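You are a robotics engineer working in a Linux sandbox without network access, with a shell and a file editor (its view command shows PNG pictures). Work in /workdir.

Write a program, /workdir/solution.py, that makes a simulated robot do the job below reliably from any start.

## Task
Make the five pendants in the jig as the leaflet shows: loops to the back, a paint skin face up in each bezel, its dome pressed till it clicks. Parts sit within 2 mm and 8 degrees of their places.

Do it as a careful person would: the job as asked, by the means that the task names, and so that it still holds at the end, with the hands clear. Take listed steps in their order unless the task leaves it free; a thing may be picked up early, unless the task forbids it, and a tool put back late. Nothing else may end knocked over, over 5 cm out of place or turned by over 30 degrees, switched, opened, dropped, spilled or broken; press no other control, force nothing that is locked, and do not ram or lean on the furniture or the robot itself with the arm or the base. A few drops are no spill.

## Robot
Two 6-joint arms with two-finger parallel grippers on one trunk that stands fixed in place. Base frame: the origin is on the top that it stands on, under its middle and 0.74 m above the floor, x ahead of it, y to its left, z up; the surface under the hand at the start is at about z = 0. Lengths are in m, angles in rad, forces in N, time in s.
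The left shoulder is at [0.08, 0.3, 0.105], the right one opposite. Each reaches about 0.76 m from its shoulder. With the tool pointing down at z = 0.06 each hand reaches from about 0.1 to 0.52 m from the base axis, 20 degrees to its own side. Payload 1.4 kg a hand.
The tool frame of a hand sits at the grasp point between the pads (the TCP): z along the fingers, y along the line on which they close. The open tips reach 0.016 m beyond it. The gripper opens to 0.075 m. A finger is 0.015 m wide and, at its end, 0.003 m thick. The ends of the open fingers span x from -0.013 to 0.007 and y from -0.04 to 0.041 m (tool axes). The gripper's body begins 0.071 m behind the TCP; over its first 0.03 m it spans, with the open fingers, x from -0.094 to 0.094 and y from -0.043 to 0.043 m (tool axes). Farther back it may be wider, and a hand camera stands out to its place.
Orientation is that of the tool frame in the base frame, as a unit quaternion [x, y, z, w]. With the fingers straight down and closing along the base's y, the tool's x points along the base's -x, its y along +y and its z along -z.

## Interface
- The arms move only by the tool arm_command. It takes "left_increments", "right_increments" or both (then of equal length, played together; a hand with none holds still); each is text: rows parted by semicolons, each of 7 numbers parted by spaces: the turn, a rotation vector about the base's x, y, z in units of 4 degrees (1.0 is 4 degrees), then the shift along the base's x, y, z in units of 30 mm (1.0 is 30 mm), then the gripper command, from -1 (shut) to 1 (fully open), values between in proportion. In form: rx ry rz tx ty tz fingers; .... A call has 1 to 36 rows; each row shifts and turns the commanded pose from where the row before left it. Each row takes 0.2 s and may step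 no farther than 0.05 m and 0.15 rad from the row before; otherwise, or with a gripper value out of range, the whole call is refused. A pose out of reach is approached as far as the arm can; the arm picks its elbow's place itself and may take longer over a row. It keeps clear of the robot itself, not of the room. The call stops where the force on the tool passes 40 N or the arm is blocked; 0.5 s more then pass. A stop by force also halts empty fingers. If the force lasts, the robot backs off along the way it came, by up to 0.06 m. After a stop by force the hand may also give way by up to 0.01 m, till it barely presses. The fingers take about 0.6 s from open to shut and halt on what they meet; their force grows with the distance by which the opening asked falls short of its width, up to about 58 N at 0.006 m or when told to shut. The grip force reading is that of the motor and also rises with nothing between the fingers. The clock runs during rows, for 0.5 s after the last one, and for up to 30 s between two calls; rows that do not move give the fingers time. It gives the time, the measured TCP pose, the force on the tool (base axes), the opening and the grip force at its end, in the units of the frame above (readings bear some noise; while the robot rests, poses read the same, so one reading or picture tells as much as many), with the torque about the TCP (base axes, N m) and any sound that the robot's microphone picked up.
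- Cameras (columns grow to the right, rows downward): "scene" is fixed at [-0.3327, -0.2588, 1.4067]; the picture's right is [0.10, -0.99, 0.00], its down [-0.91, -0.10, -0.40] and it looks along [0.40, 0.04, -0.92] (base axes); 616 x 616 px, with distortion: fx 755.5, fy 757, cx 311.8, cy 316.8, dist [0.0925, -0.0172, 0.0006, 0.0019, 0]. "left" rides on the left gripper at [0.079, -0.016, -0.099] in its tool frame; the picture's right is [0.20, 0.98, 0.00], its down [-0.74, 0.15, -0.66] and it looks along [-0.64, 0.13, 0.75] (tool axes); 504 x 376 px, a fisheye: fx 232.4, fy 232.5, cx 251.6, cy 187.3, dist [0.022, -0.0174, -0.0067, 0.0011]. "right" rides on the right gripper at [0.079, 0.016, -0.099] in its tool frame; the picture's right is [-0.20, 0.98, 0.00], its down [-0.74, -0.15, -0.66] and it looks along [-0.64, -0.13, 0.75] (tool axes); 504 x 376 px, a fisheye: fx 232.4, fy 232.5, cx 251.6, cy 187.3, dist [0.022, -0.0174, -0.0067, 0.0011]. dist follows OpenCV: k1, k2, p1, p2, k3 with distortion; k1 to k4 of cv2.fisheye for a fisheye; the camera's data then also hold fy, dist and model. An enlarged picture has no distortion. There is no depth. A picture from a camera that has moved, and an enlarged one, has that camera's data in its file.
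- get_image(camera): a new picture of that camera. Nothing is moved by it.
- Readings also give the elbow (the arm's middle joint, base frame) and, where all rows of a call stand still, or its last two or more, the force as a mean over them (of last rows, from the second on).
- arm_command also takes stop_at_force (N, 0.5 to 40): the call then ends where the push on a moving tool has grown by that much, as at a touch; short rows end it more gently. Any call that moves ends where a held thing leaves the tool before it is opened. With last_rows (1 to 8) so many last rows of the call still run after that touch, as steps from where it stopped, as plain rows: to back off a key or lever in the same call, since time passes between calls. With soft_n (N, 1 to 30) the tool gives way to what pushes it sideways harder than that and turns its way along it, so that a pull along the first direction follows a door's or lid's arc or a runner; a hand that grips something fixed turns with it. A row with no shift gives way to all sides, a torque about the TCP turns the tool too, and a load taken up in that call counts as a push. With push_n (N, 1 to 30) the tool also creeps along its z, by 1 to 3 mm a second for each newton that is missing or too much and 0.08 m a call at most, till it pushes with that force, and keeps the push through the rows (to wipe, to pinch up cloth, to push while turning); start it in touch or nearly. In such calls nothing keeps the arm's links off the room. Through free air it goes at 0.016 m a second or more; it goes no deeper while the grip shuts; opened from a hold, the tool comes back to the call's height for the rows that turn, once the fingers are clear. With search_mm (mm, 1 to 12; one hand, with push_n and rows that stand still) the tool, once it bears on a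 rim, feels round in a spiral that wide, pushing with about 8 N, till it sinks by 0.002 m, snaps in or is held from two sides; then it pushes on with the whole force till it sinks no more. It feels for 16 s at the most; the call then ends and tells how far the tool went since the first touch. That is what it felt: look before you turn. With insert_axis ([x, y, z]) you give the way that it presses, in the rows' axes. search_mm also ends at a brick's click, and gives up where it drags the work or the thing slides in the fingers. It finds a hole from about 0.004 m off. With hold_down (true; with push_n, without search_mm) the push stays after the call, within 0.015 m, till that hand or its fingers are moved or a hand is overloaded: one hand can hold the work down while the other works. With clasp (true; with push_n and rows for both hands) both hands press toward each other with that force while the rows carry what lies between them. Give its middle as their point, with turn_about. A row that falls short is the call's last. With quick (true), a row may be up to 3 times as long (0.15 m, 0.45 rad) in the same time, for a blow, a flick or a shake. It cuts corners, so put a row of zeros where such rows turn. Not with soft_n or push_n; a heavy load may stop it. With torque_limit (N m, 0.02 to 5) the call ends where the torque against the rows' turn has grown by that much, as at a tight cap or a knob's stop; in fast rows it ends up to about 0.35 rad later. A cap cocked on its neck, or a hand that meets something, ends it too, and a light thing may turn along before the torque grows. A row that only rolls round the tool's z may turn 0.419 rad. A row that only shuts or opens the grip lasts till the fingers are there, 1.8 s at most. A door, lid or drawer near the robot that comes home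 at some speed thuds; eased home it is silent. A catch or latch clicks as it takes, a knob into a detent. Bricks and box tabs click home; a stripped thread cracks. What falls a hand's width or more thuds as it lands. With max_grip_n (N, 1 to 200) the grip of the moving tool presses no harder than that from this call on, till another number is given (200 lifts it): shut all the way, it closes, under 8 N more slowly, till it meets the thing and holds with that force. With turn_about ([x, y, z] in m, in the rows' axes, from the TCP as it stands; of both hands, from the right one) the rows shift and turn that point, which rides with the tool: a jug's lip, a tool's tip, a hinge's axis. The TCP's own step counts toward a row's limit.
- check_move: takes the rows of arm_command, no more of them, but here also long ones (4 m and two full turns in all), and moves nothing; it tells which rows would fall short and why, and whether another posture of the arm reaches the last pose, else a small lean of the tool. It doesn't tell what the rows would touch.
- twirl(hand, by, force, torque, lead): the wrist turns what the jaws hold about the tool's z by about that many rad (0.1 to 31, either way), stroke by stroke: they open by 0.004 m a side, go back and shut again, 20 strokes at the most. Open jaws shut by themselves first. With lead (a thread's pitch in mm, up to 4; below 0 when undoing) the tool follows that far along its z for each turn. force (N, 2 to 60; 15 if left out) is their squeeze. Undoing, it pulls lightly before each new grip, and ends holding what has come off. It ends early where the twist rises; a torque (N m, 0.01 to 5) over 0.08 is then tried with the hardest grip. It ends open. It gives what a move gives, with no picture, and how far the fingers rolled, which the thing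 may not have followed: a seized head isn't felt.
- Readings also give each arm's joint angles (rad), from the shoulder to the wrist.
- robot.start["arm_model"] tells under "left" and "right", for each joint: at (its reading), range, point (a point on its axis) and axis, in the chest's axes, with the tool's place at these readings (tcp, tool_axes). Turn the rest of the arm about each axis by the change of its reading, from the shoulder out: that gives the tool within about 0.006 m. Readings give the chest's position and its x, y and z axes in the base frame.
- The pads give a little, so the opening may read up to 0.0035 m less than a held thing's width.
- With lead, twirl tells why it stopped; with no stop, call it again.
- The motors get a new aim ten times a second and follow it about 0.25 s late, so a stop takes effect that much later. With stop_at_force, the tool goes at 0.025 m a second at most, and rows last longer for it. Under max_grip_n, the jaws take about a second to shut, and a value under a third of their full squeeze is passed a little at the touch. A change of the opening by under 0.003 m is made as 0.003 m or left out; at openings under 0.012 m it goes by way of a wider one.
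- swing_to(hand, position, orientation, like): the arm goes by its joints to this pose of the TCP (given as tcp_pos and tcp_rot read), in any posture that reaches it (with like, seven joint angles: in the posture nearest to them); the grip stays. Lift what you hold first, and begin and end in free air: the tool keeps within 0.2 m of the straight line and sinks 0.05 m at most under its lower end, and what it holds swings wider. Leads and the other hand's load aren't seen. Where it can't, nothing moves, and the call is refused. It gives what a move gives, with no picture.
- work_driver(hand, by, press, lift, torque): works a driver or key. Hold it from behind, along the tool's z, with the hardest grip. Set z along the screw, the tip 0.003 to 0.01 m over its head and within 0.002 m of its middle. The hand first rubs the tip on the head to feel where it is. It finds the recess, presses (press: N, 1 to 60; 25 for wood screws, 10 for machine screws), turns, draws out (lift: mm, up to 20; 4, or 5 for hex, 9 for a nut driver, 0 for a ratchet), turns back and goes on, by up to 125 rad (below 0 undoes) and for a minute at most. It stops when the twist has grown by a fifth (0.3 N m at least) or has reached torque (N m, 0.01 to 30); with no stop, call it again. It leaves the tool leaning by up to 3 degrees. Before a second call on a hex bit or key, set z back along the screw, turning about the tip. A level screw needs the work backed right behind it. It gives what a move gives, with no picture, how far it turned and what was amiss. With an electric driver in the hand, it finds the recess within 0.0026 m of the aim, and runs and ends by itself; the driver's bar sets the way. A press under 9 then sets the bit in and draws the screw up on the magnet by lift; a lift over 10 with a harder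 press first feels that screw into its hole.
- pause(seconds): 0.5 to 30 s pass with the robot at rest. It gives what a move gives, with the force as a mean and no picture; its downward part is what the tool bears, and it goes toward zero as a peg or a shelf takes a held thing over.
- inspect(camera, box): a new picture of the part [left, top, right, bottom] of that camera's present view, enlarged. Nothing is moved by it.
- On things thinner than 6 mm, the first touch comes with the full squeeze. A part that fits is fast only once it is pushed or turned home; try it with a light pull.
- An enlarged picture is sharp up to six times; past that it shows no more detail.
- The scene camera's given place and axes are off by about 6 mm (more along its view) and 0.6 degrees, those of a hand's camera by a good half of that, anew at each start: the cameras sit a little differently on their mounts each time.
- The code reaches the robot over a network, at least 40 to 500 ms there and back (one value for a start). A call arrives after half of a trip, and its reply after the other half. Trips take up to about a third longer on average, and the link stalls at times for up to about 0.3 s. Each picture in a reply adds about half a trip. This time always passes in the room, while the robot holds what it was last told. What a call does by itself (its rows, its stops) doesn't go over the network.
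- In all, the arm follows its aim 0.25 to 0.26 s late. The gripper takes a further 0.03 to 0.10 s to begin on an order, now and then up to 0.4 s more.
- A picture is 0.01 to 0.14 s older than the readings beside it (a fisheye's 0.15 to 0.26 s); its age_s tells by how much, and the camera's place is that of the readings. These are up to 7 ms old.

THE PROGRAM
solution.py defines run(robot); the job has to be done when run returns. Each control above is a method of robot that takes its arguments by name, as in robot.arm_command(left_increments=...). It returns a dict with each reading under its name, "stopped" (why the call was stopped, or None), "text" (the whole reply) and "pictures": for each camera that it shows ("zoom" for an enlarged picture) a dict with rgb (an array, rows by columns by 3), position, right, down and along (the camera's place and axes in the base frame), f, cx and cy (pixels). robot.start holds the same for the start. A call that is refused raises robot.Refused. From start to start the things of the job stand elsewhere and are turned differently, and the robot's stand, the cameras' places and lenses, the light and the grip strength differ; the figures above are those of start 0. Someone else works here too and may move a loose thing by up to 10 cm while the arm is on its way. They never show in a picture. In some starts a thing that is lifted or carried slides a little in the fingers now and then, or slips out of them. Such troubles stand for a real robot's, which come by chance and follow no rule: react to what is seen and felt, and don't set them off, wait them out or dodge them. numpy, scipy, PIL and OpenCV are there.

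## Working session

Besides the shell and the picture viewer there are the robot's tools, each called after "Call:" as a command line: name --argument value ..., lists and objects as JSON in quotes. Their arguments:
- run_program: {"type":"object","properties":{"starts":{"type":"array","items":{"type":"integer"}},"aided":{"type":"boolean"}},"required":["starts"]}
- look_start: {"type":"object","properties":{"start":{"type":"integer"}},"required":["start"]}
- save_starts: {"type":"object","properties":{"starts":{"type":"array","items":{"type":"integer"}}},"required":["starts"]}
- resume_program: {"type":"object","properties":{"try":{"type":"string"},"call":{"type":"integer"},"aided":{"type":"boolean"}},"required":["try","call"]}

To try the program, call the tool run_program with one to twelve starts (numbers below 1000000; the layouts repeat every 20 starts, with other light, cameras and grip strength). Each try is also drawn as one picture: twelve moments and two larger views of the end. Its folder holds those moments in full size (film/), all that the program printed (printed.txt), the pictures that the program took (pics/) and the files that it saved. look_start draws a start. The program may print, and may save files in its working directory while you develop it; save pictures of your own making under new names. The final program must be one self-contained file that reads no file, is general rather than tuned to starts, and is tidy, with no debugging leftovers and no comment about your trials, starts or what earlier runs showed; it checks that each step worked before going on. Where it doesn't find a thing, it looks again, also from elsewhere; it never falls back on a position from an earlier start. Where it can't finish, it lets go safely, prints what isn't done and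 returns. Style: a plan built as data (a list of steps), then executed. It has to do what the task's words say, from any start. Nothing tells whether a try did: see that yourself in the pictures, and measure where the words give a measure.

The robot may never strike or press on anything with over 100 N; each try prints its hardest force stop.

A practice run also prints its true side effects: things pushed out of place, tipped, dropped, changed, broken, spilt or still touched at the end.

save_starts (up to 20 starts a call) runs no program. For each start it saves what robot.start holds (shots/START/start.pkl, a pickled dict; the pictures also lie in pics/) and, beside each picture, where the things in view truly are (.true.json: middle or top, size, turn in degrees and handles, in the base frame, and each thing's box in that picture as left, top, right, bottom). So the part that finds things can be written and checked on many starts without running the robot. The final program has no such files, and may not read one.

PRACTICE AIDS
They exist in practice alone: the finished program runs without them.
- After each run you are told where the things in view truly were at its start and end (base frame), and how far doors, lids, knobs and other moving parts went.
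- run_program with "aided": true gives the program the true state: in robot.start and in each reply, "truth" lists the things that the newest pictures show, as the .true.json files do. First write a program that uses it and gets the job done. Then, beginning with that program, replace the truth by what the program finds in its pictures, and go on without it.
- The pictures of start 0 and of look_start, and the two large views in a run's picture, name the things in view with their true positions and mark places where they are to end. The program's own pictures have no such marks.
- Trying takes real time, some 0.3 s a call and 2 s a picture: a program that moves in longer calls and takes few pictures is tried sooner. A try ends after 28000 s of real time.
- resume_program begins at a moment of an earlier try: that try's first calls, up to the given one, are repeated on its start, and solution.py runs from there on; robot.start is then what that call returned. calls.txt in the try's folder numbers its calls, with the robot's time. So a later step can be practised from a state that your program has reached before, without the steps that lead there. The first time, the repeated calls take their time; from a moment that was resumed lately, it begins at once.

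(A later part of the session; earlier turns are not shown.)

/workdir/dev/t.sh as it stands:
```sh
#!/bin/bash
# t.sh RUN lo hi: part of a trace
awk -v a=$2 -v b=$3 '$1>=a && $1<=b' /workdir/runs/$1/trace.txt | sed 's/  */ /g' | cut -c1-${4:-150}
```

Call:
run_program --starts '[70,71,72,73,74,76]'

```text
start 70: the program ran to its end; ended at 2997 s after 1871 calls; force stops 2, the hardest at 40 N; side effects: none; picture: runs/045_start70/film.png
truly, at the start (base frame, m): round bezel middle [0.149, -0.006, 0.02], turned -92.0 degrees; round paint skin middle [0.284, -0.375, 0.016], turned -88.0 degrees; oval bezel middle [0.184, 0.2, 0.02], turned -106.0 degrees; oval paint skin middle [0.242, 0.12, 0.016], turned -105.0 degrees; round bezel middle [0.222, -0.019, 0.02], turned -96.0 degrees; round paint skin middle [0.253, 0.189, 0.016], turned -100.0 degrees; square bezel middle [0.161, 0.063, 0.02], turned -93.0 degrees; square paint skin middle [0.298, -0.444, 0.016], turned -73.0 degrees; square bezel middle [0.173, 0.131, 0.02], turned -112.0 degrees; square paint skin middle [0.23, 0.051, 0.016], turned -90.0 degrees; round glass dome middle [0.226, -0.459, 0.021], turned -86.0 degrees; oval glass dome middle [0.312, -0.512, 0.021], turned -82.0 degrees; round glass dome middle [0.254, -0.596, 0.021], turned -78.0 degrees; square glass dome middle [0.211, -0.39, 0.021], turned -74.0 degrees; square glass dome middle [0.24, -0.527, 0.021], turned -70.0 degrees; dome board middle [0.269, -0.486, 0.008], turned -78.0 degrees
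truly, at the end (base frame, m): round bezel middle [0.235, -0.116, 0.021], turned -90.0 degrees; round paint skin middle [0.231, -0.116, 0.019], turned -94.0 degrees; oval bezel middle [0.235, -0.18, 0.021], turned -90.0 degrees; oval paint skin middle [0.238, -0.067, 0.015], turned -41.0 degrees; round bezel middle [0.235, -0.244, 0.021], turned -91.0 degrees; round paint skin middle [0.231, -0.244, 0.019], turned -106.0 degrees; square bezel middle [0.244, -0.062, 0.01], turned -94.0 degrees; square paint skin middle [0.296, -0.444, 0.016], turned -73.0 degrees; square bezel middle [0.297, -0.214, 0.021], turned -92.0 degrees; square paint skin middle [0.293, -0.214, 0.019], turned -92.0 degrees; round glass dome middle [0.231, -0.116, 0.027], turned -87.0 degrees; oval glass dome middle [0.31, -0.512, 0.021], turned -82.0 degrees; round glass dome middle [0.231, -0.244, 0.027], turned -65.0 degrees; square glass dome middle [0.17, -0.401, 0.012], turned -78.0 degrees; square glass dome middle [0.293, -0.214, 0.027], turned -93.0 degrees; dome board middle [0.266, -0.486, 0.008], turned -78.0 degrees
To seat the silver square bezel: the right arm was halted: stopped in row 12 (right hand): the force
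To seat the silver square bezel: the right hand does not settle where it should.
To seat the silver square bezel: the right hand does not settle where it should.
To seat the silver square bezel: the right hand does not settle where it should.
To seat the silver square bezel: the right hand does not settle where it should.
To seat the silver square bezel: the right hand does not settle where it should.
To seat the silver square bezel: the right arm was halted: stopped in row 12 (right hand): the force
To seat the silver square bezel: the right hand does not settle where it should.
uble(f"the {part.name} is nowhere to be seen")
<run_path>.Trouble: the silver square bezel is nowhere to be seen

During handling of the above exception, another exception occurred:

Traceback (most recent call last):
  File "solution.py", line 2126, in run
    try: _run(rec)
         ~~~~^^^^^
  File "solution.py", line 2001, in run
    execute(worker, plan)
    ~~~~~~~^^^^^^^^^^^^^^
  File "solution.py", line 1982, in execute
    ACTIONS[step.action](worker, step.part, failures[step])
    ~~~~~~~~~~~~~~~~~~~~^^^^^^^^^^^^^^^^^^^^^^^^^^^^^^^^^^^
  File "solution.py", line 1904, in seat_part
    self.fetch(part, attempt)
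    ~~~~~~~~~~^^^^^^^^^^^^^^^
  File "solution.py", line 1698, in fetch
    next(search)
    ~~~~^^^^^^^^
  File "solution.py", line 2030, in _search_once
    if s.given_up>12: raise SystemError('abort')
                      ^^^^^^^^^^^^^^^^^^^^^^^^^^
SystemError: abort

start 71: the program ran to its end; ended at 1161 s after 586 calls; force stops 0; side effects: none; picture: runs/045_start71/film.png
truly, at the start (base frame, m): round bezel middle [0.172, -0.139, 0.02], turned -64.0 degrees; round paint skin middle [0.252, -0.445, 0.016], turned -120.0 degrees; oval bezel middle [0.109, 0.06, 0.02], turned -78.0 degrees; oval paint skin middle [0.197, 0.015, 0.016], turned -77.0 degrees; round bezel middle [0.243, -0.116, 0.02], turned -68.0 degrees; round paint skin middle [0.175, 0.082, 0.016], turned -72.0 degrees; square bezel middle [0.151, -0.072, 0.02], turned -65.0 degrees; square paint skin middle [0.228, -0.511, 0.016], turned -105.0 degrees; square bezel middle [0.13, -0.007, 0.02], turned -84.0 degrees; square paint skin middle [0.218, -0.051, 0.016], turned -62.0 degrees; round glass dome middle [0.159, -0.485, 0.021], turned -118.0 degrees; oval glass dome middle [0.204, -0.576, 0.021], turned -114.0 degrees; round glass dome middle [0.11, -0.616, 0.021], turned -110.0 degrees; square glass dome middle [0.183, -0.419, 0.021], turned -106.0 degrees; square glass dome middle [0.134, -0.55, 0.021], turned -102.0 degrees; dome board middle [0.181, -0.531, 0.008], turned -110.0 degrees
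truly, at the end (base frame, m): round bezel middle [0.235, -0.216, 0.021], turned -90.0 degrees; round paint skin middle [0.23, -0.216, 0.019], turned -122.0 degrees; oval bezel middle [0.235, -0.28, 0.021], turned -89.0 degrees; oval paint skin middle [0.231, -0.28, 0.019], turned -89.0 degrees; round bezel middle [0.235, -0.344, 0.021], turned -91.0 degrees; round paint skin middle [0.231, -0.344, 0.019], turned -72.0 degrees; square bezel middle [0.297, -0.246, 0.021], turned -90.0 degrees; square paint skin middle [0.292, -0.246, 0.019], turned -90.0 degrees; square bezel middle [0.297, -0.314, 0.021], turned -90.0 degrees; square paint skin middle [0.293, -0.315, 0.019], turned -91.0 degrees; round glass dome middle [0.231, -0.344, 0.027], turned -120.0 degrees; oval glass dome middle [0.231, -0.28, 0.027], turned -88.0 degrees; round glass dome middle [0.23, -0.216, 0.027], turned -111.0 degrees; square glass dome middle [0.293, -0.314, 0.027], turned -90.0 degrees; square glass dome middle [0.293, -0.246, 0.027], turned -90.0 degrees; leaflet middle [0.474, -0.368, 0.133], turned -90.0 degrees

start 72: the program ran to its end; ended at 2269 s after 1287 calls; force stops 0; side effects: none; picture: runs/045_start72/film.png
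truly, at the start (base frame, m): round bezel middle [0.175, -0.075, 0.02], turned -80.0 degrees; round paint skin middle [0.22, -0.451, 0.016], turned -71.0 degrees; oval bezel middle [0.167, 0.134, 0.02], turned -94.0 degrees; oval paint skin middle [0.24, 0.067, 0.016], turned -93.0 degrees; round bezel middle [0.249, -0.073, 0.02], turned -84.0 degrees; round paint skin middle [0.237, 0.137, 0.016], turned -88.0 degrees; square bezel middle [0.172, -0.005, 0.02], turned -81.0 degrees; square paint skin middle [0.254, -0.512, 0.016], turned -56.0 degrees; square bezel middle [0.17, 0.063, 0.02], turned -100.0 degrees; square paint skin middle [0.242, -0.003, 0.016], turned -78.0 degrees; round glass dome middle [0.19, -0.548, 0.021], turned -69.0 degrees; oval glass dome middle [0.289, -0.573, 0.021], turned -65.0 degrees; round glass dome middle [0.259, -0.67, 0.021], turned -61.0 degrees; square glass dome middle [0.156, -0.487, 0.021], turned -57.0 degrees; square glass dome middle [0.224, -0.609, 0.021], turned -53.0 degrees; leaflet middle [0.507, -0.183, 0.133], turned -96.0 degrees
truly, at the end (base frame, m): round bezel middle [0.235, -0.216, 0.021], turned -90.0 degrees; round paint skin middle [0.231, -0.217, 0.019], turned -175.0 degrees; oval bezel middle [0.235, -0.28, 0.021], turned -91.0 degrees; oval paint skin middle [0.249, -0.254, 0.023], turned -77.0 degrees; round bezel middle [0.235, -0.344, 0.021], turned -88.0 degrees; round paint skin middle [0.23, -0.344, 0.019], turned -7.0 degrees; square bezel middle [0.298, -0.246, 0.021], turned -89.0 degrees; square paint skin middle [0.293, -0.245, 0.019], turned 92.0 degrees; square bezel middle [0.297, -0.314, 0.021], turned -88.0 degrees; square paint skin middle [0.293, -0.314, 0.019], turned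 -88.0 degrees; round glass dome middle [0.231, -0.344, 0.027], turned -71.0 degrees; oval glass dome middle [0.289, -0.573, 0.021], turned -65.0 degrees; round glass dome middle [0.231, -0.216, 0.027], turned -31.0 degrees; square glass dome middle [0.293, -0.246, 0.027], turned -90.0 degrees; square glass dome middle [0.293, -0.314, 0.027], turned -88.0 degrees; leaflet middle [0.507, -0.183, 0.133], turned -96.0 degrees
To seat the orange square skin: the right arm was halted: stopped in row 6 (right hand): the held th
To seat the green oval skin: the right hand does not settle where it should.
To seat the green oval skin: the right hand does not settle where it should.
To seat the green oval skin: the right hand does not settle where it should.
To seat the green oval skin: the right hand does not settle where it should.
To seat the green oval skin: the right hand does not settle where it should.
To seat the green oval skin: the right hand does not settle where it should.
To seat the green oval skin: the right hand does not settle where it should.
Not done: seat the green oval skin.
Not done: seat the clear oval dome.
Not done: press the clear oval dome.
Not done: check the copper oval bezel.

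start 73: the program ran to its end; ended at 1254 s after 608 calls; force stops 2, the hardest at 40 N; side effects: none; picture: runs/045_start73/film.png
truly, at the start (base frame, m): round bezel middle [0.212, -0.109, 0.02], turned -81.0 degrees; round paint skin middle [0.28, -0.468, 0.016], turned -118.0 degrees; oval bezel middle [0.21, 0.1, 0.02], turned -95.0 degrees; oval paint skin middle [0.281, 0.031, 0.016], turned -94.0 degrees; round bezel middle [0.286, -0.108, 0.02], turned -85.0 degrees; round paint skin middle [0.28, 0.101, 0.016], turned -89.0 degrees; square bezel middle [0.211, -0.039, 0.02], turned -82.0 degrees; square paint skin middle [0.259, -0.534, 0.016], turned -103.0 degrees; square bezel middle [0.211, 0.03, 0.02], turned -101.0 degrees; square paint skin middle [0.281, -0.039, 0.016], turned -79.0 degrees; round glass dome middle [0.188, -0.512, 0.021], turned -116.0 degrees; oval glass dome middle [0.237, -0.601, 0.021], turned -112.0 degrees; round glass dome middle [0.146, -0.645, 0.021], turned -108.0 degrees; square glass dome middle [0.21, -0.445, 0.021], turned -104.0 degrees; square glass dome middle [0.167, -0.578, 0.021], turned -100.0 degrees; leaflet middle [0.486, -0.341, 0.133], turned -96.0 degrees
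truly, at the end (base frame, m): round bezel middle [0.235, -0.216, 0.021], turned -90.0 degrees; round paint skin middle [0.23, -0.216, 0.019], turned 164.0 degrees; oval bezel middle [0.235, -0.28, 0.021], turned -90.0 degrees; oval paint skin middle [0.231, -0.28, 0.019], turned 91.0 degrees; round bezel middle [0.235, -0.344, 0.021], turned -90.0 degrees; round paint skin middle [0.23, -0.344, 0.019], turned -179.0 degrees; square bezel middle [0.297, -0.246, 0.021], turned -91.0 degrees; square paint skin middle [0.292, -0.246, 0.019], turned 179.0 degrees; square bezel middle [0.297, -0.314, 0.021], turned -90.0 degrees; square paint skin middle [0.292, -0.314, 0.019], turned -91.0 degrees; round glass dome middle [0.231, -0.216, 0.027], turned -115.0 degrees; oval glass dome middle [0.231, -0.28, 0.027], turned -88.0 degrees; round glass dome middle [0.231, -0.344, 0.027], turned -107.0 degrees; square glass dome middle [0.292, -0.246, 0.027], turned -91.0 degrees; square glass dome middle [0.292, -0.314, 0.027], turned -92.0 degrees; leaflet middle [0.486, -0.341, 0.133], turned -96.0 degrees
To seat the gold round bezel: the right arm was halted: stopped in row 31 (right hand): the force on
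To seat the gold round bezel: the right arm was halted: stopped in row 13 (right hand): the force on
To seat the orange square skin: the right arm was halted: stopped in row 6 (right hand): the held th

start 74: the program ran to its end; ended at 5282 s after 2328 calls; force stops 1, the hardest at 40 N; side effects: none; picture: runs/045_start74/film.png
truly, at the start (base frame, m): round bezel middle [0.136, -0.075, 0.02], turned -87.0 degrees; round paint skin middle [0.306, -0.462, 0.016], turned -107.0 degrees; oval bezel middle [0.153, 0.133, 0.02], turned -101.0 degrees; oval paint skin middle [0.217, 0.058, 0.016], turned -100.0 degrees; round bezel middle [0.21, -0.081, 0.02], turned -91.0 degrees; round paint skin middle [0.222, 0.128, 0.016], turned -95.0 degrees; square bezel middle [0.141, -0.005, 0.02], turned -88.0 degrees; square paint skin middle [0.297, -0.531, 0.016], turned -92.0 degrees; square bezel middle [0.147, 0.063, 0.02], turned -107.0 degrees; square paint skin middle [0.211, -0.011, 0.016], turned -85.0 degrees; round glass dome middle [0.224, -0.522, 0.021], turned -105.0 degrees; oval glass dome middle [0.288, -0.6, 0.021], turned -101.0 degrees; round glass dome middle [0.206, -0.661, 0.021], turned -97.0 degrees; square glass dome middle [0.232, -0.452, 0.021], turned -93.0 degrees; square glass dome middle [0.215, -0.591, 0.021], turned -89.0 degrees; leaflet middle [0.507, -0.322, 0.133], turned -93.0 degrees
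truly, at the end (base frame, m): round bezel middle [0.235, -0.216, 0.021], turned -91.0 degrees; round paint skin middle [0.231, -0.216, 0.019], turned -107.0 degrees; oval bezel middle [0.235, -0.28, 0.021], turned -90.0 degrees; oval paint skin middle [0.23, -0.28, 0.019], turned -90.0 degrees; round bezel middle [0.235, -0.345, 0.021], turned -91.0 degrees; round paint skin middle [0.231, -0.345, 0.019], turned -137.0 degrees; square bezel middle [0.193, -0.079, 0.019], turned -76.0 degrees; square paint skin middle [0.297, -0.531, 0.016], turned -92.0 degrees; square bezel middle [0.298, -0.314, 0.021], turned -90.0 degrees; square paint skin middle [0.293, -0.314, 0.019], turned -90.0 degrees; round glass dome middle [0.26, -0.312, 0.025], turned -65.0 degrees; oval glass dome middle [0.289, -0.601, 0.021], turned -101.0 degrees; round glass dome middle [0.207, -0.667, 0.021], turned -92.0 degrees; square glass dome middle [0.232, -0.453, 0.021], turned -93.0 degrees; square glass dome middle [0.201, -0.567, 0.014], turned -51.0 degrees; dome board middle [0.256, -0.561, 0.008], turned -97.0 degrees
To seat the silver square bezel: the right hand does not settle where it should.
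To seat the silver square bezel: the right hand does not settle where it should.
To seat the silver square bezel: the right hand does not settle where it should.
To seat the silver square bezel: the right hand does not settle where it should.
To seat the silver square bezel: the right hand does not settle where it should.
To seat the silver square bezel: the right arm was halted: stopped in row 12 (right hand): the force
To seat the silver square bezel: the right hand does not settle where it should.
To seat the silver square bezel: the right hand does not settle where it should.
Trouble(f"the {part.name} is nowhere to be seen")
<run_path>.Trouble: the clear round dome is nowhere to be seen

During handling of the above exception, another exception occurred:

Traceback (most recent call last):
  File "solution.py", line 2126, in run
    try: _run(rec)
         ~~~~^^^^^
  File "solution.py", line 2001, in run
    execute(worker, plan)
    ~~~~~~~^^^^^^^^^^^^^^
  File "solution.py", line 1982, in execute
    ACTIONS[step.action](worker, step.part, failures[step])
    ~~~~~~~~~~~~~~~~~~~~^^^^^^^^^^^^^^^^^^^^^^^^^^^^^^^^^^^
  File "solution.py", line 1904, in seat_part
    self.fetch(part, attempt)
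    ~~~~~~~~~~^^^^^^^^^^^^^^^
  File "solution.py", line 1698, in fetch
    next(search)
    ~~~~^^^^^^^^
  File "solution.py", line 2030, in _search_once
    if s.given_up>12: raise SystemError('abort')
                      ^^^^^^^^^^^^^^^^^^^^^^^^^^
SystemError: abort

start 76: the program ran to its end; ended at 4979 s after 2279 calls; force stops 0; side effects: none; picture: runs/045_start76/film.png
truly, at the start (base frame, m): round bezel middle [0.188, -0.093, 0.02], turned -69.0 degrees; round paint skin middle [0.285, -0.478, 0.016], turned -124.0 degrees; oval bezel middle [0.143, 0.111, 0.02], turned -83.0 degrees; oval paint skin middle [0.226, 0.059, 0.016], turned -82.0 degrees; round bezel middle [0.261, -0.077, 0.02], turned -73.0 degrees; round paint skin middle [0.211, 0.127, 0.016], turned -77.0 degrees; square bezel middle [0.173, -0.024, 0.02], turned -70.0 degrees; square paint skin middle [0.256, -0.542, 0.016], turned -109.0 degrees; square bezel middle [0.158, 0.043, 0.02], turned -89.0 degrees; square paint skin middle [0.241, -0.01, 0.016], turned -67.0 degrees; round glass dome middle [0.189, -0.511, 0.021], turned -122.0 degrees; oval glass dome middle [0.228, -0.605, 0.021], turned -118.0 degrees; round glass dome middle [0.131, -0.639, 0.021], turned -114.0 degrees; square glass dome middle [0.218, -0.447, 0.021], turned -110.0 degrees; square glass dome middle [0.16, -0.575, 0.021], turned -106.0 degrees; dome board middle [0.208, -0.558, 0.008], turned -114.0 degrees
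truly, at the end (base frame, m): round bezel middle [0.235, -0.216, 0.021], turned -97.0 degrees; round paint skin middle [0.23, -0.215, 0.019], turned 145.0 degrees; oval bezel middle [0.235, -0.28, 0.021], turned -88.0 degrees; oval paint skin middle [0.231, -0.28, 0.019], turned -88.0 degrees; round bezel middle [0.235, -0.345, 0.021], turned -91.0 degrees; round paint skin middle [0.231, -0.345, 0.019], turned -162.0 degrees; square bezel middle [0.297, -0.246, 0.021], turned -88.0 degrees; square paint skin middle [0.293, -0.246, 0.019], turned -179.0 degrees; square bezel middle [0.298, -0.314, 0.021], turned -90.0 degrees; square paint skin middle [0.294, -0.314, 0.019], turned -91.0 degrees; round glass dome middle [0.231, -0.345, 0.027], turned -150.0 degrees; oval glass dome middle [0.231, -0.28, 0.027], turned 88.0 degrees; round glass dome middle [0.231, -0.216, 0.027], turned -123.0 degrees; square glass dome middle [0.293, -0.246, 0.027], turned -89.0 degrees; square glass dome middle [0.294, -0.314, 0.027], turned -90.0 degrees; leaflet middle [0.521, -0.227, 0.133], turned -88.0 degrees
To seat the silver round bezel: the right arm was halted: out of reach.
To seat the silver round bezel: the right arm was halted: stopped in row 12 (right hand): the held t
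To seat the copper oval bezel: the right hand does not settle where it should.
To seat the copper oval bezel: the right hand does not settle where it should.
To seat the copper oval bezel: the right hand does not settle where it should.
To seat the copper oval bezel: the right hand does not settle where it should.
To seat the copper oval bezel: the right hand does not settle where it should.
To seat the copper oval bezel: the right hand does not settle where it should.
```

```bash
cd /workdir/dev; for s in 70 71 72 73 74 76; do echo "== $s"; grep 'PRINT' ../runs/045_start$s/trace.txt | cut -c1-140 | awk '{k=$0; sub(/^[0-9]+ /,"",k); if(k!=p) print; p=k}' | sed 's/PRINT To seat the //' | head -24; done
```

```text
== 70
55 gold round bezel: DROPPED at 7/10.
95 silver square bezel: DROPPED at 7/10.
129 silver square bezel: the right arm was halted: stopped in row 12 (right hand): the force on the tool passed its limit 
158 silver square bezel: the right hand does not settle where it should.
209 copper oval bezel: DROPPED at 3/6.
303 silver square bezel: the right hand does not settle where it should.
429 silver square bezel: the right arm was halted: stopped in row 12 (right hand): the force on the tool passed its limit 
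466 silver square bezel: the right hand does not settle where it should.
536 green oval skin: the right hand does not settle where it should.
556 green oval skin: DROPPED at 10/13.
772 PRINT GIVE UP green oval skin
772 green oval skin: the green oval skin is nowhere to be seen.
831 PRINT GIVE UP green oval skin
831 green oval skin: the green oval skin is nowhere to be seen.
832 PRINT GIVE UP green oval skin
832 green oval skin: the green oval skin is nowhere to be seen.
833 PRINT GIVE UP green oval skin
833 green oval skin: the green oval skin is nowhere to be seen.
838 PRINT GIVE UP green oval skin
838 green oval skin: the green oval skin is nowhere to be seen.
839 PRINT GIVE UP green oval skin
839 green oval skin: the green oval skin is nowhere to be seen.
840 PRINT GIVE UP green oval skin
840 green oval skin: the green oval skin is nowhere to be seen.
== 71
28 silver round bezel: DROPPED at 10/13.
== 72
30 silver round bezel: DROPPED at 11/14.
108 silver square bezel: DROPPED at 3/6.
214 pink round skin: DROPPED at 6/9.
326 orange square skin: DROPPED at 11/14.
345 orange square skin: the right arm was halted: stopped in row 6 (right hand): the held thing left the tool; the command
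438 green oval skin: DROPPED at 13/16.
483 green oval skin: the right hand does not settle where it should.
546 blue round skin: DROPPED at 9/12.
609 green oval skin: the right hand does not settle where it should.
770 green oval skin: no grip suits the green oval skin.
825 clear round dome: DROPPED at 6/9.
1007 green oval skin: the right hand does not settle where it should.
1286 PRINT Not done: seat the green oval skin.
1286 PRINT Not done: seat the clear oval dome.
1286 PRINT Not done: press the clear oval dome.
1286 PRINT Not done: check the copper oval bezel.
== 73
52 gold round bezel: DROPPED at 5/8.
87 gold round bezel: the right arm was halted: stopped in row 31 (right hand): the force on the tool passed its limit at 4
93 gold round bezel: the right arm was halted: stopped in row 13 (right hand): the force on the tool passed its limit at 4
245 pink round skin: DROPPED at 4/7.
311 orange square skin: DROPPED at 11/14.
337 orange square skin: the right arm was halted: stopped in row 6 (right hand): the held thing left the tool; the command
== 74
84 gold round bezel: DROPPED at 4/7.
134 silver square bezel: DROPPED at 8/11.
170 silver square bezel: the right hand does not settle where it should.
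372 silver square bezel: the right arm was halted: stopped in row 12 (right hand): the force on the tool passed its limit 
405 silver square bezel: the right hand does not settle where it should.
558 clear round dome: DROPPED at 10/13.
699 clear round dome: the right arm was halted: out of reach.
932 PRINT GIVE UP clear round dome
932 clear round dome: the clear round dome is nowhere to be seen.
968 clear square dome: the right hand does not settle where it should.
1058 clear oval dome: the right hand does not settle where it should.
1154 clear round dome: the right hand does not settle where it should.
1232 PRINT GIVE UP clear round dome
1232 clear round dome: the clear round dome is nowhere to be seen.
1233 PRINT GIVE UP clear round dome
1233 clear round dome: the clear round dome is nowhere to be seen.
1234 PRINT GIVE UP clear round dome
1234 clear round dome: the clear round dome is nowhere to be seen.
1271 clear square dome: the right hand does not settle where it should.
1372 clear oval dome: the clear oval dome is not where it was.
1434 clear round dome: the right hand does not settle where it should.
1514 PRINT GIVE UP clear round dome
1514 clear round dome: the clear round dome is nowhere to be seen.
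1515 PRINT GIVE UP clear round dome
== 76
47 silver round bezel: DROPPED at 6/9.
200 silver round bezel: the right arm was halted: out of reach.
217 silver round bezel: the right arm was halted: stopped in row 12 (right hand): the held thing left the tool; the comman
329 copper oval bezel: the right hand does not settle where it should.
536 pink round skin: DROPPED at 5/8.
598 orange square skin: DROPPED at 10/13.
629 orange square skin: the orange square skin has slipped out of the hand.
840 clear round dome: the silver round bezel cannot be made out in its nest.
1022 PRINT To check the gold round bezel: the gold round bezel has shifted in its nest.
1116 green oval skin: DROPPED at 12/15.
1304 green oval skin: the right hand does not settle where it should.
1340 green oval skin: the green oval skin has slipped out of the hand.
1517 green oval skin: the right hand does not settle where it should.
1693 clear oval dome: DROPPED at 13/16.
2192 clear oval dome: the right hand does not settle where it should.
```

```bash
cd /workdir/dev && ./t.sh 045_start70 95 160 165 | grep -v 'within\|fit sq' | cut -c1-165 | head -75; OMP_NUM_THREADS=1 python3 v.py 045_start70 99,104,110,118,126,133,140,150 4 .6
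```

```text
95 play {'max_grip_n': 15} w 0.0 F [0.9, 0.3, -1.0] z 58.7 
95 PRINT To seat the silver square bezel: DROPPED at 7/10.
96 == visit silver square bezel
98 lower r [ 295.6 -145.1 50. ] [ -0.3 -0.2 -0.0 | 0.69 -0.30 -0.36] lag [ -3 7 7 -10 8 -6]
99 fit JIG_AND_PLATE 0.89/752 x1 [ -0.4 -1.1 -0.0 | 1.59 -2.28 -5.03] register
99 == is_seated right silver square bezel 
100 fit JIG 0.90/263 [ 0.1 -0.2 0.0 | -0.13 0.20 0.02] view_nest
100 locate sq-bezel False 0.00/0 x28 [ 0.0 0.0 -0.0 | 0.00 0.00 0.00] is_seated tilt 0 z 16.0
100 locate sq-bezel^ False 0.00/0 x28 [ 0.0 0.0 -0.0 | 0.00 0.00 0.00] is_seated tilt 0 z 16.0
100 -> False [ 0.0 0.0 0.6 | -21.99 -16.65 0.00]
100 == look_over [ 279. -123.]
102 fit JIG_AND_PLATE 0.86/691 x1 [ -0.2 0.0 0.3 | 0.68 -2.27 0.61] register
103 locate sq-bezel True 0.76/244 x2 [ -1.4 3.1 -4.5 | -57.11 -41.81 -4.05] notice_stray tilt 3 z 16.0
103 locate sq-bezel^ False 0.00/0 x41 [ 0.0 0.0 -0.0 | -0.00 0.00 0.00] notice_stray tilt 0 z 20.0
103 noticed silver square bezel [237. -66. 16.] -95 0.76 notice_stray
103 choose silver square bezel right turn 45 lean 0 spare 7.0 tips 4.5 cost 2.4 spin 0 POST
103 == approach silver square bezel 
105 lower r [237.5 -66. 46. ] [ 0.1 -0.1 -0.1 | -0.80 -0.24 0.59] lag [ -5 11 6 -9 7 -10]
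106 fit BOARD 0.83/155 x39 [ -1.4 -1.1 0.3 | 1.53 -0.44 0.61] register
107 locate sq-bezel True 0.70/245 x54 [ 2.3 14.7 -0.3 | -5.57 1.65 -9.17] sight tilt 18 z 7.1
107 locate sq-bezel^ False 0.00/0 x54 [ 0.0 0.0 -0.0 | 0.00 -0.00 0.00] sight tilt 3 z 16.0
109 choose silver square bezel right turn 45 lean 0 spare 7.0 tips 7.0 cost 34.4 spin 0 POST
109 == approach silver square bezel 
110 lower r [239. -61.9 46. ] [ 0.1 0.0 0.2 | 1.13 0.12 -0.68] lag [-4 11 4 -7 7 -8]
111 fit BOARD 0.85/172 x39 [ -1.3 0.6 -0.5 | 0.44 -0.43 6.52] register
112 locate sq-bezel True 0.79/247 x2 [ 0.0 -0.7 0.5 | -0.99 1.02 -3.27] sight tilt 17 z 4.3
112 locate sq-bezel^ False 0.00/0 x54 [ -0.0 -0.0 -0.0 | 0.00 0.00 0.00] sight tilt 18 z 7.1
114 choose silver square bezel right turn 45 lean 0 spare 7.0 tips 7.0 cost 39.8 spin 0 POST
114 == approach silver square bezel 
115 lower r [239.2 -61.4 46. ] [ -0.2 -0.0 0.0 | -0.01 0.60 -0.34] lag [-4 8 7 -8 7 -7]
116 fit BOARD 0.85/176 x39 [ 0.0 -0.1 0.1 | 0.19 -0.13 -0.62] register
117 locate sq-bezel True 0.77/247 x2 [ 0.2 -0.2 0.0 | -0.00 0.07 -0.09] sight tilt 17 z 4.2
117 locate sq-bezel^ False 0.00/0 x54 [ -0.0 0.0 -0.0 | 0.00 0.00 -0.00] sight tilt 17 z 4.3
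119 choose silver square bezel right turn 45 lean 0 spare 7.0 tips 7.0 cost 39.8 spin 0 POST
119 == approach silver square bezel 
120 lower r [239.3 -61.3 46. ] [ -0.1 -0.3 0.0 | 0.04 -0.01 -0.17] lag [ -5 6 8 -10 5 -8]
121 fit BOARD 0.84/175 x39 [ 0.1 -0.0 -0.0 | -0.01 0.28 -0.07] register
122 locate sq-bezel True 0.77/247 x2 [ 0.1 0.1 0.1 | -0.12 0.01 0.08] sight tilt 17 z 4.3
122 locate sq-bezel^ False 0.00/0 x54 [ -0.0 0.0 -0.0 | -0.00 0.00 0.00] sight tilt 17 z 4.2
122 == pick silver square bezel 
123 lower r [239.4 -61.3 22.7] [ 0.1 0.1 -0.1 | 0.13 0.67 1.34] lag [ -4 8 9 -11 6 -8]
124 locate sq-bezel True 0.70/267 x2 [ -0.2 0.0 -0.3 | -0.14 -0.10 -0.34] sight tilt 17 z 4.0
125 lower r [239.3 -61.1 10.7] [ 0.2 -0.0 0.3 | -2.58 2.68 12.14] lag [ -5 19 24 -26 5 -7]
126 locate sq-bezel True 0.70/267 x2 [ -0.2 0.0 -0.1 | 0.14 -0.20 -0.40] sight tilt 17 z 3.6
127 lower r [239.1 -61.1 10.3] [ -0.5 -0.2 -0.2 | -2.62 -0.30 12.54] lag [ -6 30 32 -33 4 -9]
128 locate sq-bezel True 0.72/267 x2 [ -0.1 -0.2 -0.2 | 0.27 -0.29 -0.58] sight tilt 17 z 2.9
129 play {} w 63.0 F [-0.8, 0.0, 3.2] z 24.4 stopped in row 12 (right hand): the force on the tool passed its limit stops so far: 1, the hardest at 40 N
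129 PRINT To seat the silver square bezel: the right arm was halted: stopped in row 12 (right hand): the force on the tool passed its limit at 40 N (the readings are
130 play {} w 63.0 F [0.1, -0.5, 0.3] z 55.9 stops so far: 1, the hardest at 40 N
132 choose silver square bezel right turn 45 lean 0 spare 7.0 tips 7.0 cost 42.7 spin 0 POST
132 == approach silver square bezel 
133 play {} w 63.0 F [-0.1, -0.3, 1.1] z 33.7 stops so far: 1, the hardest at 40 N
133 lower r [238.9 -61.1 46. ] [ -1.0 -0.2 -0.2 | 4.12 -5.08 -10.82] lag [ -3 20 18 -18 4 -7]
134 fit BOARD 0.88/162 x39 [ 0.1 -0.0 0.0 | 0.11 -0.20 -0.32] register
135 locate sq-bezel True 0.73/247 x2 [ -0.6 1.4 0.9 | -0.89 1.00 -0.21] sight tilt 18 z 3.0
137 choose silver square bezel right turn 45 lean 0 spare 7.0 tips 7.0 cost 44.6 spin 0 POST
137 == approach silver square bezel 
138 play {} w 63.0 F [0.5, 0.2, 1.1] z 40.1 stops so far: 1, the hardest at 40 N
138 lower r [239.8 -60.5 46. ] [ -0.8 -0.0 0.0 | 1.58 -2.90 -5.18] lag [ -2 13 13 -14 6 -4]
139 fit BOARD 0.85/163 x39 [ -0.3 0.0 -0.0 | 0.06 -0.01 0.35] register
140 locate sq-bezel True 0.75/247 x2 [ -0.1 0.3 -0.1 | 0.03 -0.03 -0.13] sight tilt 19 z 2.9
142 choose silver square bezel right turn 45 lean 0 spare 7.0 tips 7.0 cost 45.1 spin 0 POST
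142 == approach silver square bezel 
143 play {} w 63.0 F [0.1, 0.7, 0.6] z 42.0 stops so far: 1, the hardest at 40 N
143 lower r [239.8 -60.6 46. ] [ -0.3 -0.2 -0.2 | 1.06 -1.22 -3.71] lag [-3 9 10 -9 4 -6]
144 fit BOARD 0.85/168 x39 [ 0.0 -0.1 -0.1 | -0.01 0.12 -0.18] register
145 locate sq-bezel True 0.74/247 x2 [ 0.2 0.3 0.2 | -0.12 -0.04 -0.16] sight tilt 19 z 2.8
147 choose silver square bezel right turn 45 lean 0 spare 7.0 tips 7.0 cost 45.6 spin 0 POST
147 == approach silver square bezel 
148 play {} w 63.0 F [-0.7, 0.1, 1.0] z 45.1 stops so far: 1, the hardest at 40 N
148 lower r [239.8 -60.5 46. ] [ -0.1 0.0 0.0 | 0.22 -0.70 -0.68] lag [-3 8 9 -9 5 -5]
149 fit BOARD 0.84/169 x39 [ -0.0 0.1 0.1 | -0.07 -0.27 0.14] register
150 locate sq-bezel True 0.76/246 x2 [ 0.1 0.2 0.1 | -0.10 0.09 0.01] sight tilt 19 z 2.8
150 == pick silver square bezel 
151 play {} w 62.8 F [0.0, 0.5, 6.1] z 25.2 stops so far: 1, the hardest at 40 N
```

View /workdir/dev/a.png

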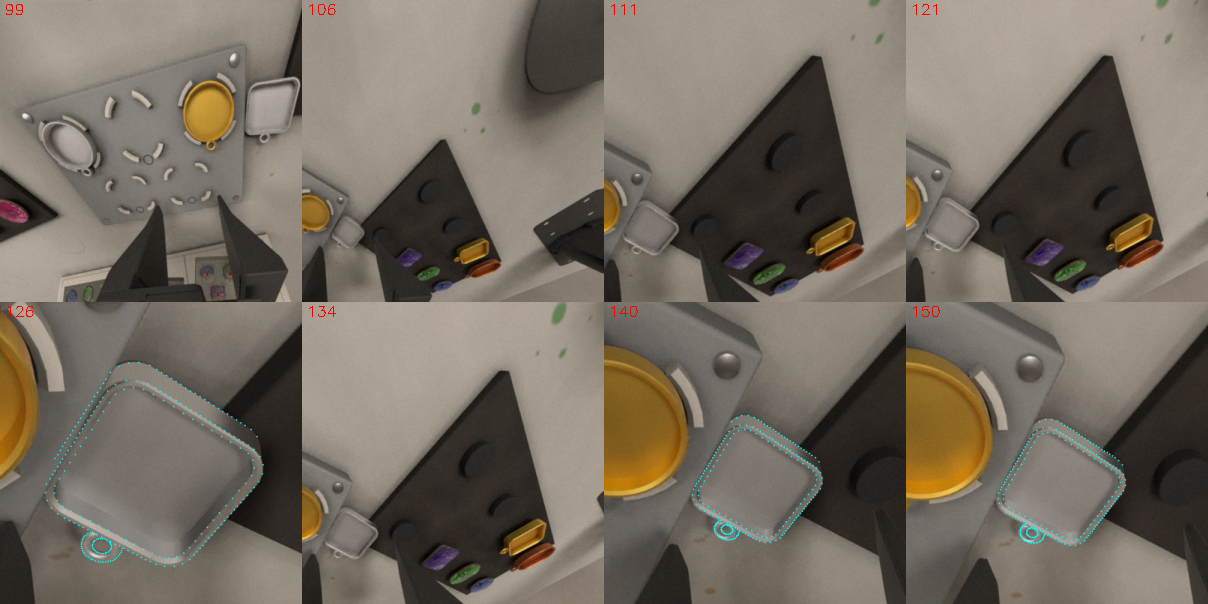

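```bash
cd /workdir/dev && ./t.sh 045_start72 438 484 165 | grep -v 'within\|fit ov\|fit JIG' | cut -c1-150 | head -48;  ./t.sh 045_start74 134 170 165 | grep 'choose\|noticed\|locate.*True' | cut -c1-150 | head -12; OMP_NUM_THREADS=1 python3 v.py 045_start72 442,446,452,460,470,480,600,1000 4 .6 raw; cp a.png b.png;  OMP_NUM_THREADS=1 python3 v.py 045_start74 138,143,150,165,565,575,600,690 4 .6 raw
```

```text
438 play {'max_grip_n': 15} w 0.6 F [0.7, 0.2, 0.2] z 60.7 
438 PRINT To seat the green oval skin: DROPPED at 13/16.
439 == visit green oval skin
442 lower r [ 230.3 -276.4 50. ] [ 0.1 0.0 -0.1 | 0.03 -0.67 0.18] lag [-4 13 0 -5 10 -9]
443 == is_seated right green oval skin 
444 locate ov-skin False 0.00/0 x28 [ 0.0 0.0 0.0 | 0.00 0.00 0.00] is_seated tilt 0 z 17.9
444 locate ov-skin^ False 0.00/0 x28 [ 0.0 0.0 0.0 | 0.00 0.00 0.00] is_seated tilt 0 z 17.9
444 -> False [ 0.2 -0.0 -0.3 | 0.10 1.28 0.00]
444 == look_over [ 231. -277.]
447 locate ov-skin False 0.00/0 x41 [ 0.0 0.0 0.0 | 0.00 0.00 0.00] notice_stray tilt 0 z 20.0
447 locate ov-skin^ False 0.00/0 x41 [ 0.0 0.0 0.0 | 0.00 0.00 0.00] notice_stray tilt 0 z 20.0
447 == look_over [ 231. -227.]
450 noticed green oval skin [ 245. -261. 16.] -69 0.43 notice_parts
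452 choose green oval skin right turn 0 lean 0 spare 7.0 tips 1.7 cost 28.5 spin 0 POST
452 == approach green oval skin 
454 lower r [ 245.1 -261.1 46. ] [ 0.2 -0.1 0.3 | 0.51 1.07 0.46] lag [-4 14 2 -3 9 -4]
456 locate ov-skin True 0.97/115 x23 [ -9.9 -15.5 -12.1 | 0.77 -0.94 4.73] sight tilt 18 z 20.7
458 choose green oval skin right turn 240 lean 16 spare 7.0 tips 1.7 cost 22.1 spin 180 POST
458 == approach green oval skin 
460 lower r [ 247. -259.3 47.3] [ 0.3 -0.6 -0.1 | 0.49 0.05 -0.23] lag [ -6 4 9 -11 9 -7]
462 locate ov-skin True 0.97/96 x1 [ -0.2 0.1 0.0 | 0.35 -0.54 -0.04] sight tilt 18 z 20.9
464 choose green oval skin right turn 240 lean 16 spare 7.0 tips 1.7 cost 22.0 spin 180 POST
464 == approach green oval skin 
465 lower r [ 250.4 -256.6 47.5] [ 0.1 0.2 0.1 | -0.98 0.90 -0.20] lag [ -4 4 8 -10 7 -5]
467 locate ov-skin True 0.96/96 x1 [ -0.0 0.0 0.0 | -0.03 -0.06 -0.23] sight tilt 18 z 20.6
469 choose green oval skin right turn 240 lean 16 spare 7.0 tips 1.7 cost 22.6 spin 180 POST
469 == approach green oval skin 
470 lower r [ 250.1 -255.8 47.3] [ -0.4 0.3 -0.1 | 0.57 -0.00 0.29] lag [-3 9 4 -7 9 -4]
472 locate ov-skin True 0.97/96 x1 [ -0.2 -0.0 -0.0 | -0.02 0.02 0.02] sight tilt 18 z 20.7
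473 == pick green oval skin 
474 lower r [ 250. -256.4 33.1] [ 0.2 -0.2 -0.2 | 0.10 0.31 0.24] lag [ -3 8 6 -10 8 -7]
475 locate ov-skin True 0.97/98 x1 [ 0.1 -0.2 0.2 | 0.02 0.24 0.06] sight tilt 19 z 20.7
476 lower r [ 250.3 -256.3 22.3] [ 0.1 0.1 0.3 | -0.68 0.30 2.15] lag [ -3 9 10 -14 6 -4]
477 locate ov-skin True 0.96/101 x1 [ 0.1 -0.2 -0.1 | -0.14 0.05 -0.20] sight tilt 19 z 20.4
478 lower r [ 250.3 -256.3 22.1] [ 0.2 0.1 0.0 | -0.51 0.65 2.30] lag [ -3 10 14 -20 5 -4]
479 locate ov-skin True 0.94/101 x1 [ -0.0 -0.2 0.1 | 0.07 -0.00 0.16] sight tilt 19 z 20.6
480 lower r [ 250.3 -256.3 22.2] [ -0.3 0.0 -0.2 | -0.33 -0.43 2.31] lag [ -3 12 17 -24 6 -5]
481 locate ov-skin True 0.94/101 x1 [ 0.0 -0.1 -0.1 | -0.09 -0.06 -0.03] sight tilt 19 z 20.6
482 lower r [ 250.2 -256.2 22.2] [ 0.1 -0.1 0.1 | 0.19 0.06 2.22] lag [ -3 13 21 -29 6 -5]
483 locate ov-skin True 0.95/101 x1 [ -0.0 -0.0 -0.0 | 0.08 0.04 -0.16] sight tilt 19 z 20.4
483 PRINT To seat the green oval skin: the right hand does not settle where it should.
141 locate sq-bezel True 0.73/246 x41 [ 1.4 -7.0 -0.7 | -81.75 -47.25 -12.16] notice_stray tilt 7 z 7.8
141 noticed silver square bezel [ 243. -172. 8.] -91 0.73 notice_stray
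141 choose silver square bezel right turn 30 lean 0 spare 7.0 tips 7.0 cost 12.3 spin 0 POST
145 locate sq-bezel True 0.81/246 x54 [ -0.6 6.7 1.6 | -4.94 1.00 -8.88] sight tilt 1 z -1.6
145 choose silver square bezel right turn 30 lean 0 spare 7.0 tips 7.0 cost 34.5 spin 0 POST
148 locate sq-bezel True 0.76/246 x2 [ 0.4 -0.9 -0.5 | -0.23 0.03 -1.58] sight tilt 2 z -1.6
148 locate sq-bezel^ True 0.74/183 x54 [ -4.6 -1.6 -0.2 | 0.29 1.17 -6.11] sight tilt 4 z -6.1
148 choose silver square bezel right turn 30 lean 0 spare 7.0 tips 7.0 cost 33.7 spin 0 POST
151 locate sq-bezel True 0.77/246 x2 [ 0.0 -0.2 0.0 | 0.11 0.11 -1.90] sight tilt 2 z -1.9
151 locate sq-bezel^ True 0.64/201 x54 [ 7.0 -8.2 -2.2 | 2.89 -1.60 0.36] sight tilt 12 z 0.4
151 choose silver square bezel right turn 30 lean 0 spare 7.0 tips 7.0 cost 33.5 spin 0 POST
154 locate sq-bezel True 0.79/246 x2 [ -0.0 -0.0 -0.0 | 0.01 -0.02 -1.95] sight tilt 2 z -1.9
```

View /workdir/dev/b.png

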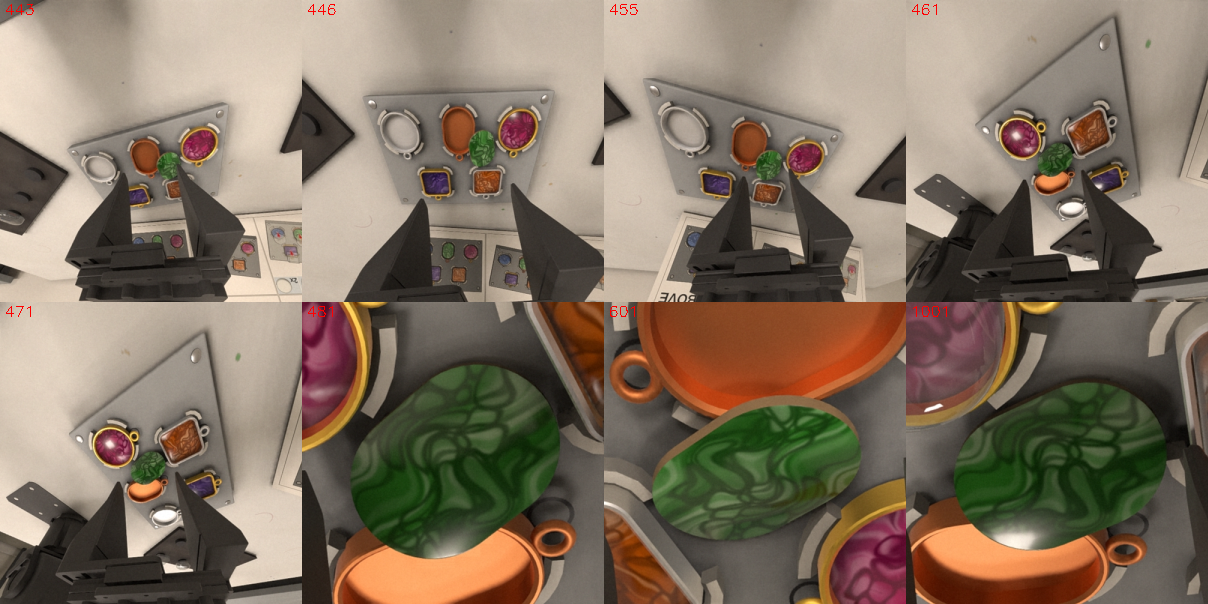

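View /workdir/dev/a.png

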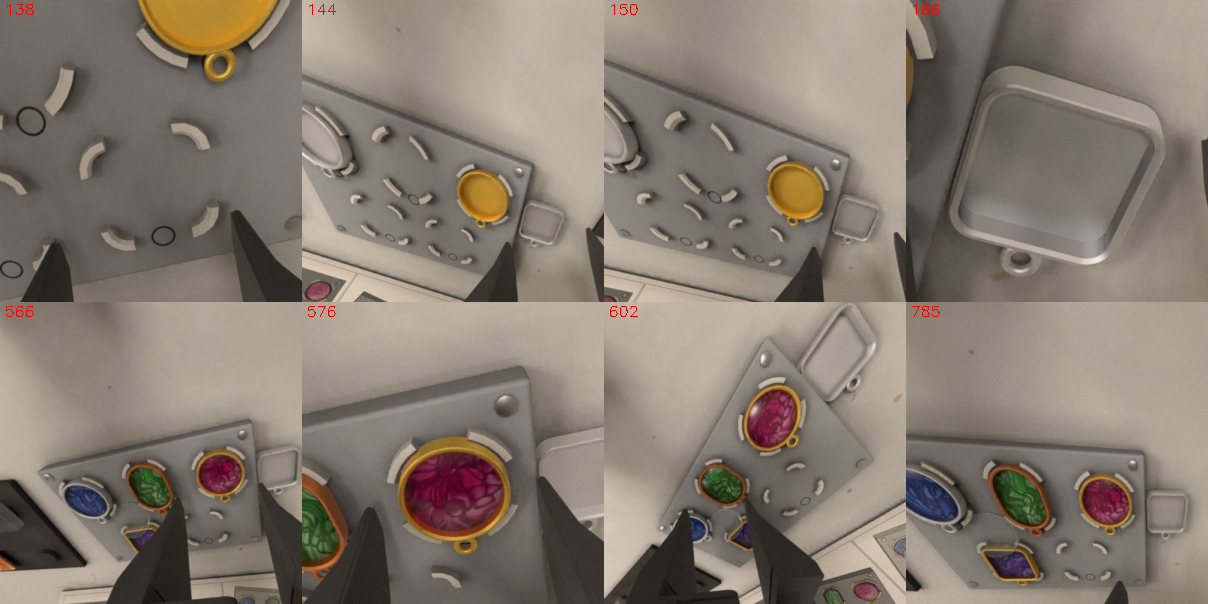

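```bash
cd /workdir/dev && cat rec.py; ./t.sh 045_start73 52 95 165 | grep -v 'within\|fit ro\|fit JIG\|^[0-9]* locate.*False' | cut -c1-140 | head -40; OMP_NUM_THREADS=1 python3 v.py 045_start76 52,60,80,120,190,210,260,320,1125,1160,1290,1400,1700,1750,2000,2180 4 .5 raw
```

```text
# ---- dev recorder
import pickle as _pickle, traceback as _tb, builtins as _bi
class _Rec:
    def __init__(s,robot):
        s._r=robot; s.start=robot.start; s.Refused=robot.Refused; s.log=[]
    def __getattr__(s,n):
        f=getattr(s._r,n)
        def call(**k):
            try: r=f(**k)
            except Exception as e: s.log.append((n,k,e.__class__.__name__+str(e))); raise
            q=dict(r); q['pictures']={c:{a:(b if a!='rgb' else cv2.imencode('.png',np.ascontiguousarray(b),[16,1])[1]) for a,b in p.items()} for c,p in r.get('pictures',{}).items()}
            s.log.append((n,k,q)); return r
        return call
_run=run
def run(robot):
    rec=_Rec(robot); lines=[]; shown=[]
    def say(*a): lines.append(' '.join(map(str,(len(rec.log)-1,*a))))
    def pr(*a):
        t=' '.join(map(str,a))
        say('PRINT',t)
        if len(shown)<8 and not t.startswith(("MOVED","FLIPPED","no way")) and "DROPPED" not in t or t.startswith('Not done'): shown.append(t); _bi.print(t[:100])
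    globals()['print']=pr
    TR,_=_instrument(globals(),lambda:len(rec.log)-1,say)
    try: _run(rec)
    except Exception: _bi.print(_tb.format_exc()[-900:]); say('Error',_tb.format_exc())
    finally:
        _pickle.dump(dict(start=dict(robot.start),log=rec.log,source=_SOURCE),open('rec.pkl','wb'))
        open('trace.txt','w').write('\n'.join(lines)+'\n'); _pickle.dump(TR,open('fits.pkl','wb'))
52 play {'max_grip_n': 15} w 0.0 F [0.2, 1.0, 0.5] z 61.3 
52 PRINT To seat the gold round bezel: DROPPED at 5/8.
53 == visit gold round bezel
55 lower r [ 228.6 -216.6 50. ] [ -0.2 0.0 0.2 | 0.70 -0.49 -0.47] lag [-4 6 4 -3 7 -4]
56 == is_seated right gold round bezel 
57 -> False [ 0.0 0.0 -0.0 | -2.29 4.05 0.00]
57 == look_over [ 233. -214.]
60 noticed gold round bezel^ [ 229. -143. 0.] 144 0.69 notice_parts
60 choose gold round bezel^ right turn 135 lean 0 spare 7.0 tips 6.0 cost 0.0 spin 0 POST
60 == approach gold round bezel 
62 lower r [ 228.7 -143.1 46. ] [ 0.2 -0.0 -0.0 | -0.18 0.05 -0.18] lag [-6 8 2 0 4 -7]
63 fit BOARD 0.91/127 x39 [ 0.3 0.4 -0.2 | -0.01 0.49 1.57] register
64 locate ro-bezel^ True 0.91/169 x9 [-10.5 -15.0 -33.7 | -0.80 -0.35 5.04] sight tilt 18 z 5.0
64 choose gold round bezel^ right turn 180 lean 0 spare 7.0 tips 6.0 cost 0.0 spin 0 POST
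64 == approach gold round bezel 
65 lower r [ 229.2 -145.4 46. ] [ 0.1 0.1 -0.1 | -0.13 0.69 -0.33] lag [-5 7 2 1 5 -8]
66 fit BOARD 0.88/201 x39 [ -1.4 0.1 0.1 | -0.19 -1.00 1.10] register
67 locate ro-bezel^ True 0.82/166 x2 [ -0.4 0.1 -5.8 | 0.27 -0.03 -0.68] sight tilt 18 z 4.5
67 == pick gold round bezel 
68 lower r [ 229.5 -144.8 23.4] [ -0.1 0.1 0.1 | 0.57 -0.56 0.39] lag [-4 8 1 0 6 -5]
69 locate ro-bezel^ True 0.93/167 x1 [ -0.0 -0.0 0.0 | 0.04 0.53 0.88] sight tilt 18 z 5.3
70 lower r [ 229. -145.2 11. ] [ -0.2 -0.1 -0.3 | 0.02 -0.83 -0.53] lag [-4 7 1 0 6 -7]
71 locate ro-bezel^ True 0.93/168 x1 [ -0.1 0.1 0.0 | 0.32 0.32 -0.10] sight tilt 18 z 5.3
72 play {'max_grip_n': 15} w 40.0 F [0.0, -0.5, 1.1] z 9.2 
74 locate ro-bezel^ True 0.96/139 x1 [ 0.0 0.9 0.0 | -0.08 0.11 0.03] pick tilt 17 z 28.7
74 == put gold round bezel
76 lower r [ 218.7 -669.7 39.8] [ 0.1 0.2 -0.1 | 0.39 0.88 0.48] lag [-4 13 -6 3 2 -8]
78 fit BOARD 1.00/127 x1 [ -1.1 -2.3 -0.2 | 7.64 -0.20 1.36] register
79 lower r [ 217. -675.7 25.8] [ 0.1 -0.4 0.2 | 0.24 -0.20 -0.82] lag [-4 9 -1 -1 3 -6]
81 fit BOARD 1.00/118 x1 [ -0.0 -0.1 0.1 | 0.32 -0.18 -0.61] register
82 lower r [ 216.9 -675.9 21.5] [ 0.2 -0.1 -0.2 | -0.22 0.43 0.31] lag [-4 8 1 -4 2 -8]
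84 fit BOARD 1.00/115 x1 [ 0.0 0.1 -0.1 | 0.28 0.35 0.42] register
85 play {'max_grip_n': 15} w 51.8 F [0.6, 0.8, 0.2] z 21.3 
86 choose gold round bezel^ right turn 30 lean 30 spare 7.0 tips 6.0 cost 0.0 spin 0 POST
86 == approach gold round bezel 
87 play {} w 55.1 F [2.6, -3.4, 1.6] z 5.6 stopped in row 31 (right hand): the force on the tool passed its limit stops so far: 1, the harde
87 PRINT To seat the gold round bezel: the right arm was halted: stopped in row 31 (right hand): the force on the tool passed its limit at 4
88 play {} w 54.9 F [0.8, -2.3, 0.5] z 47.0 stops so far: 1, the hardest at 40 N
88 choose gold round bezel^ right turn 30 lean 30 spare 7.0 tips 6.0 cost 0.0 spin 0 POST
88 == approach gold round bezel 
```

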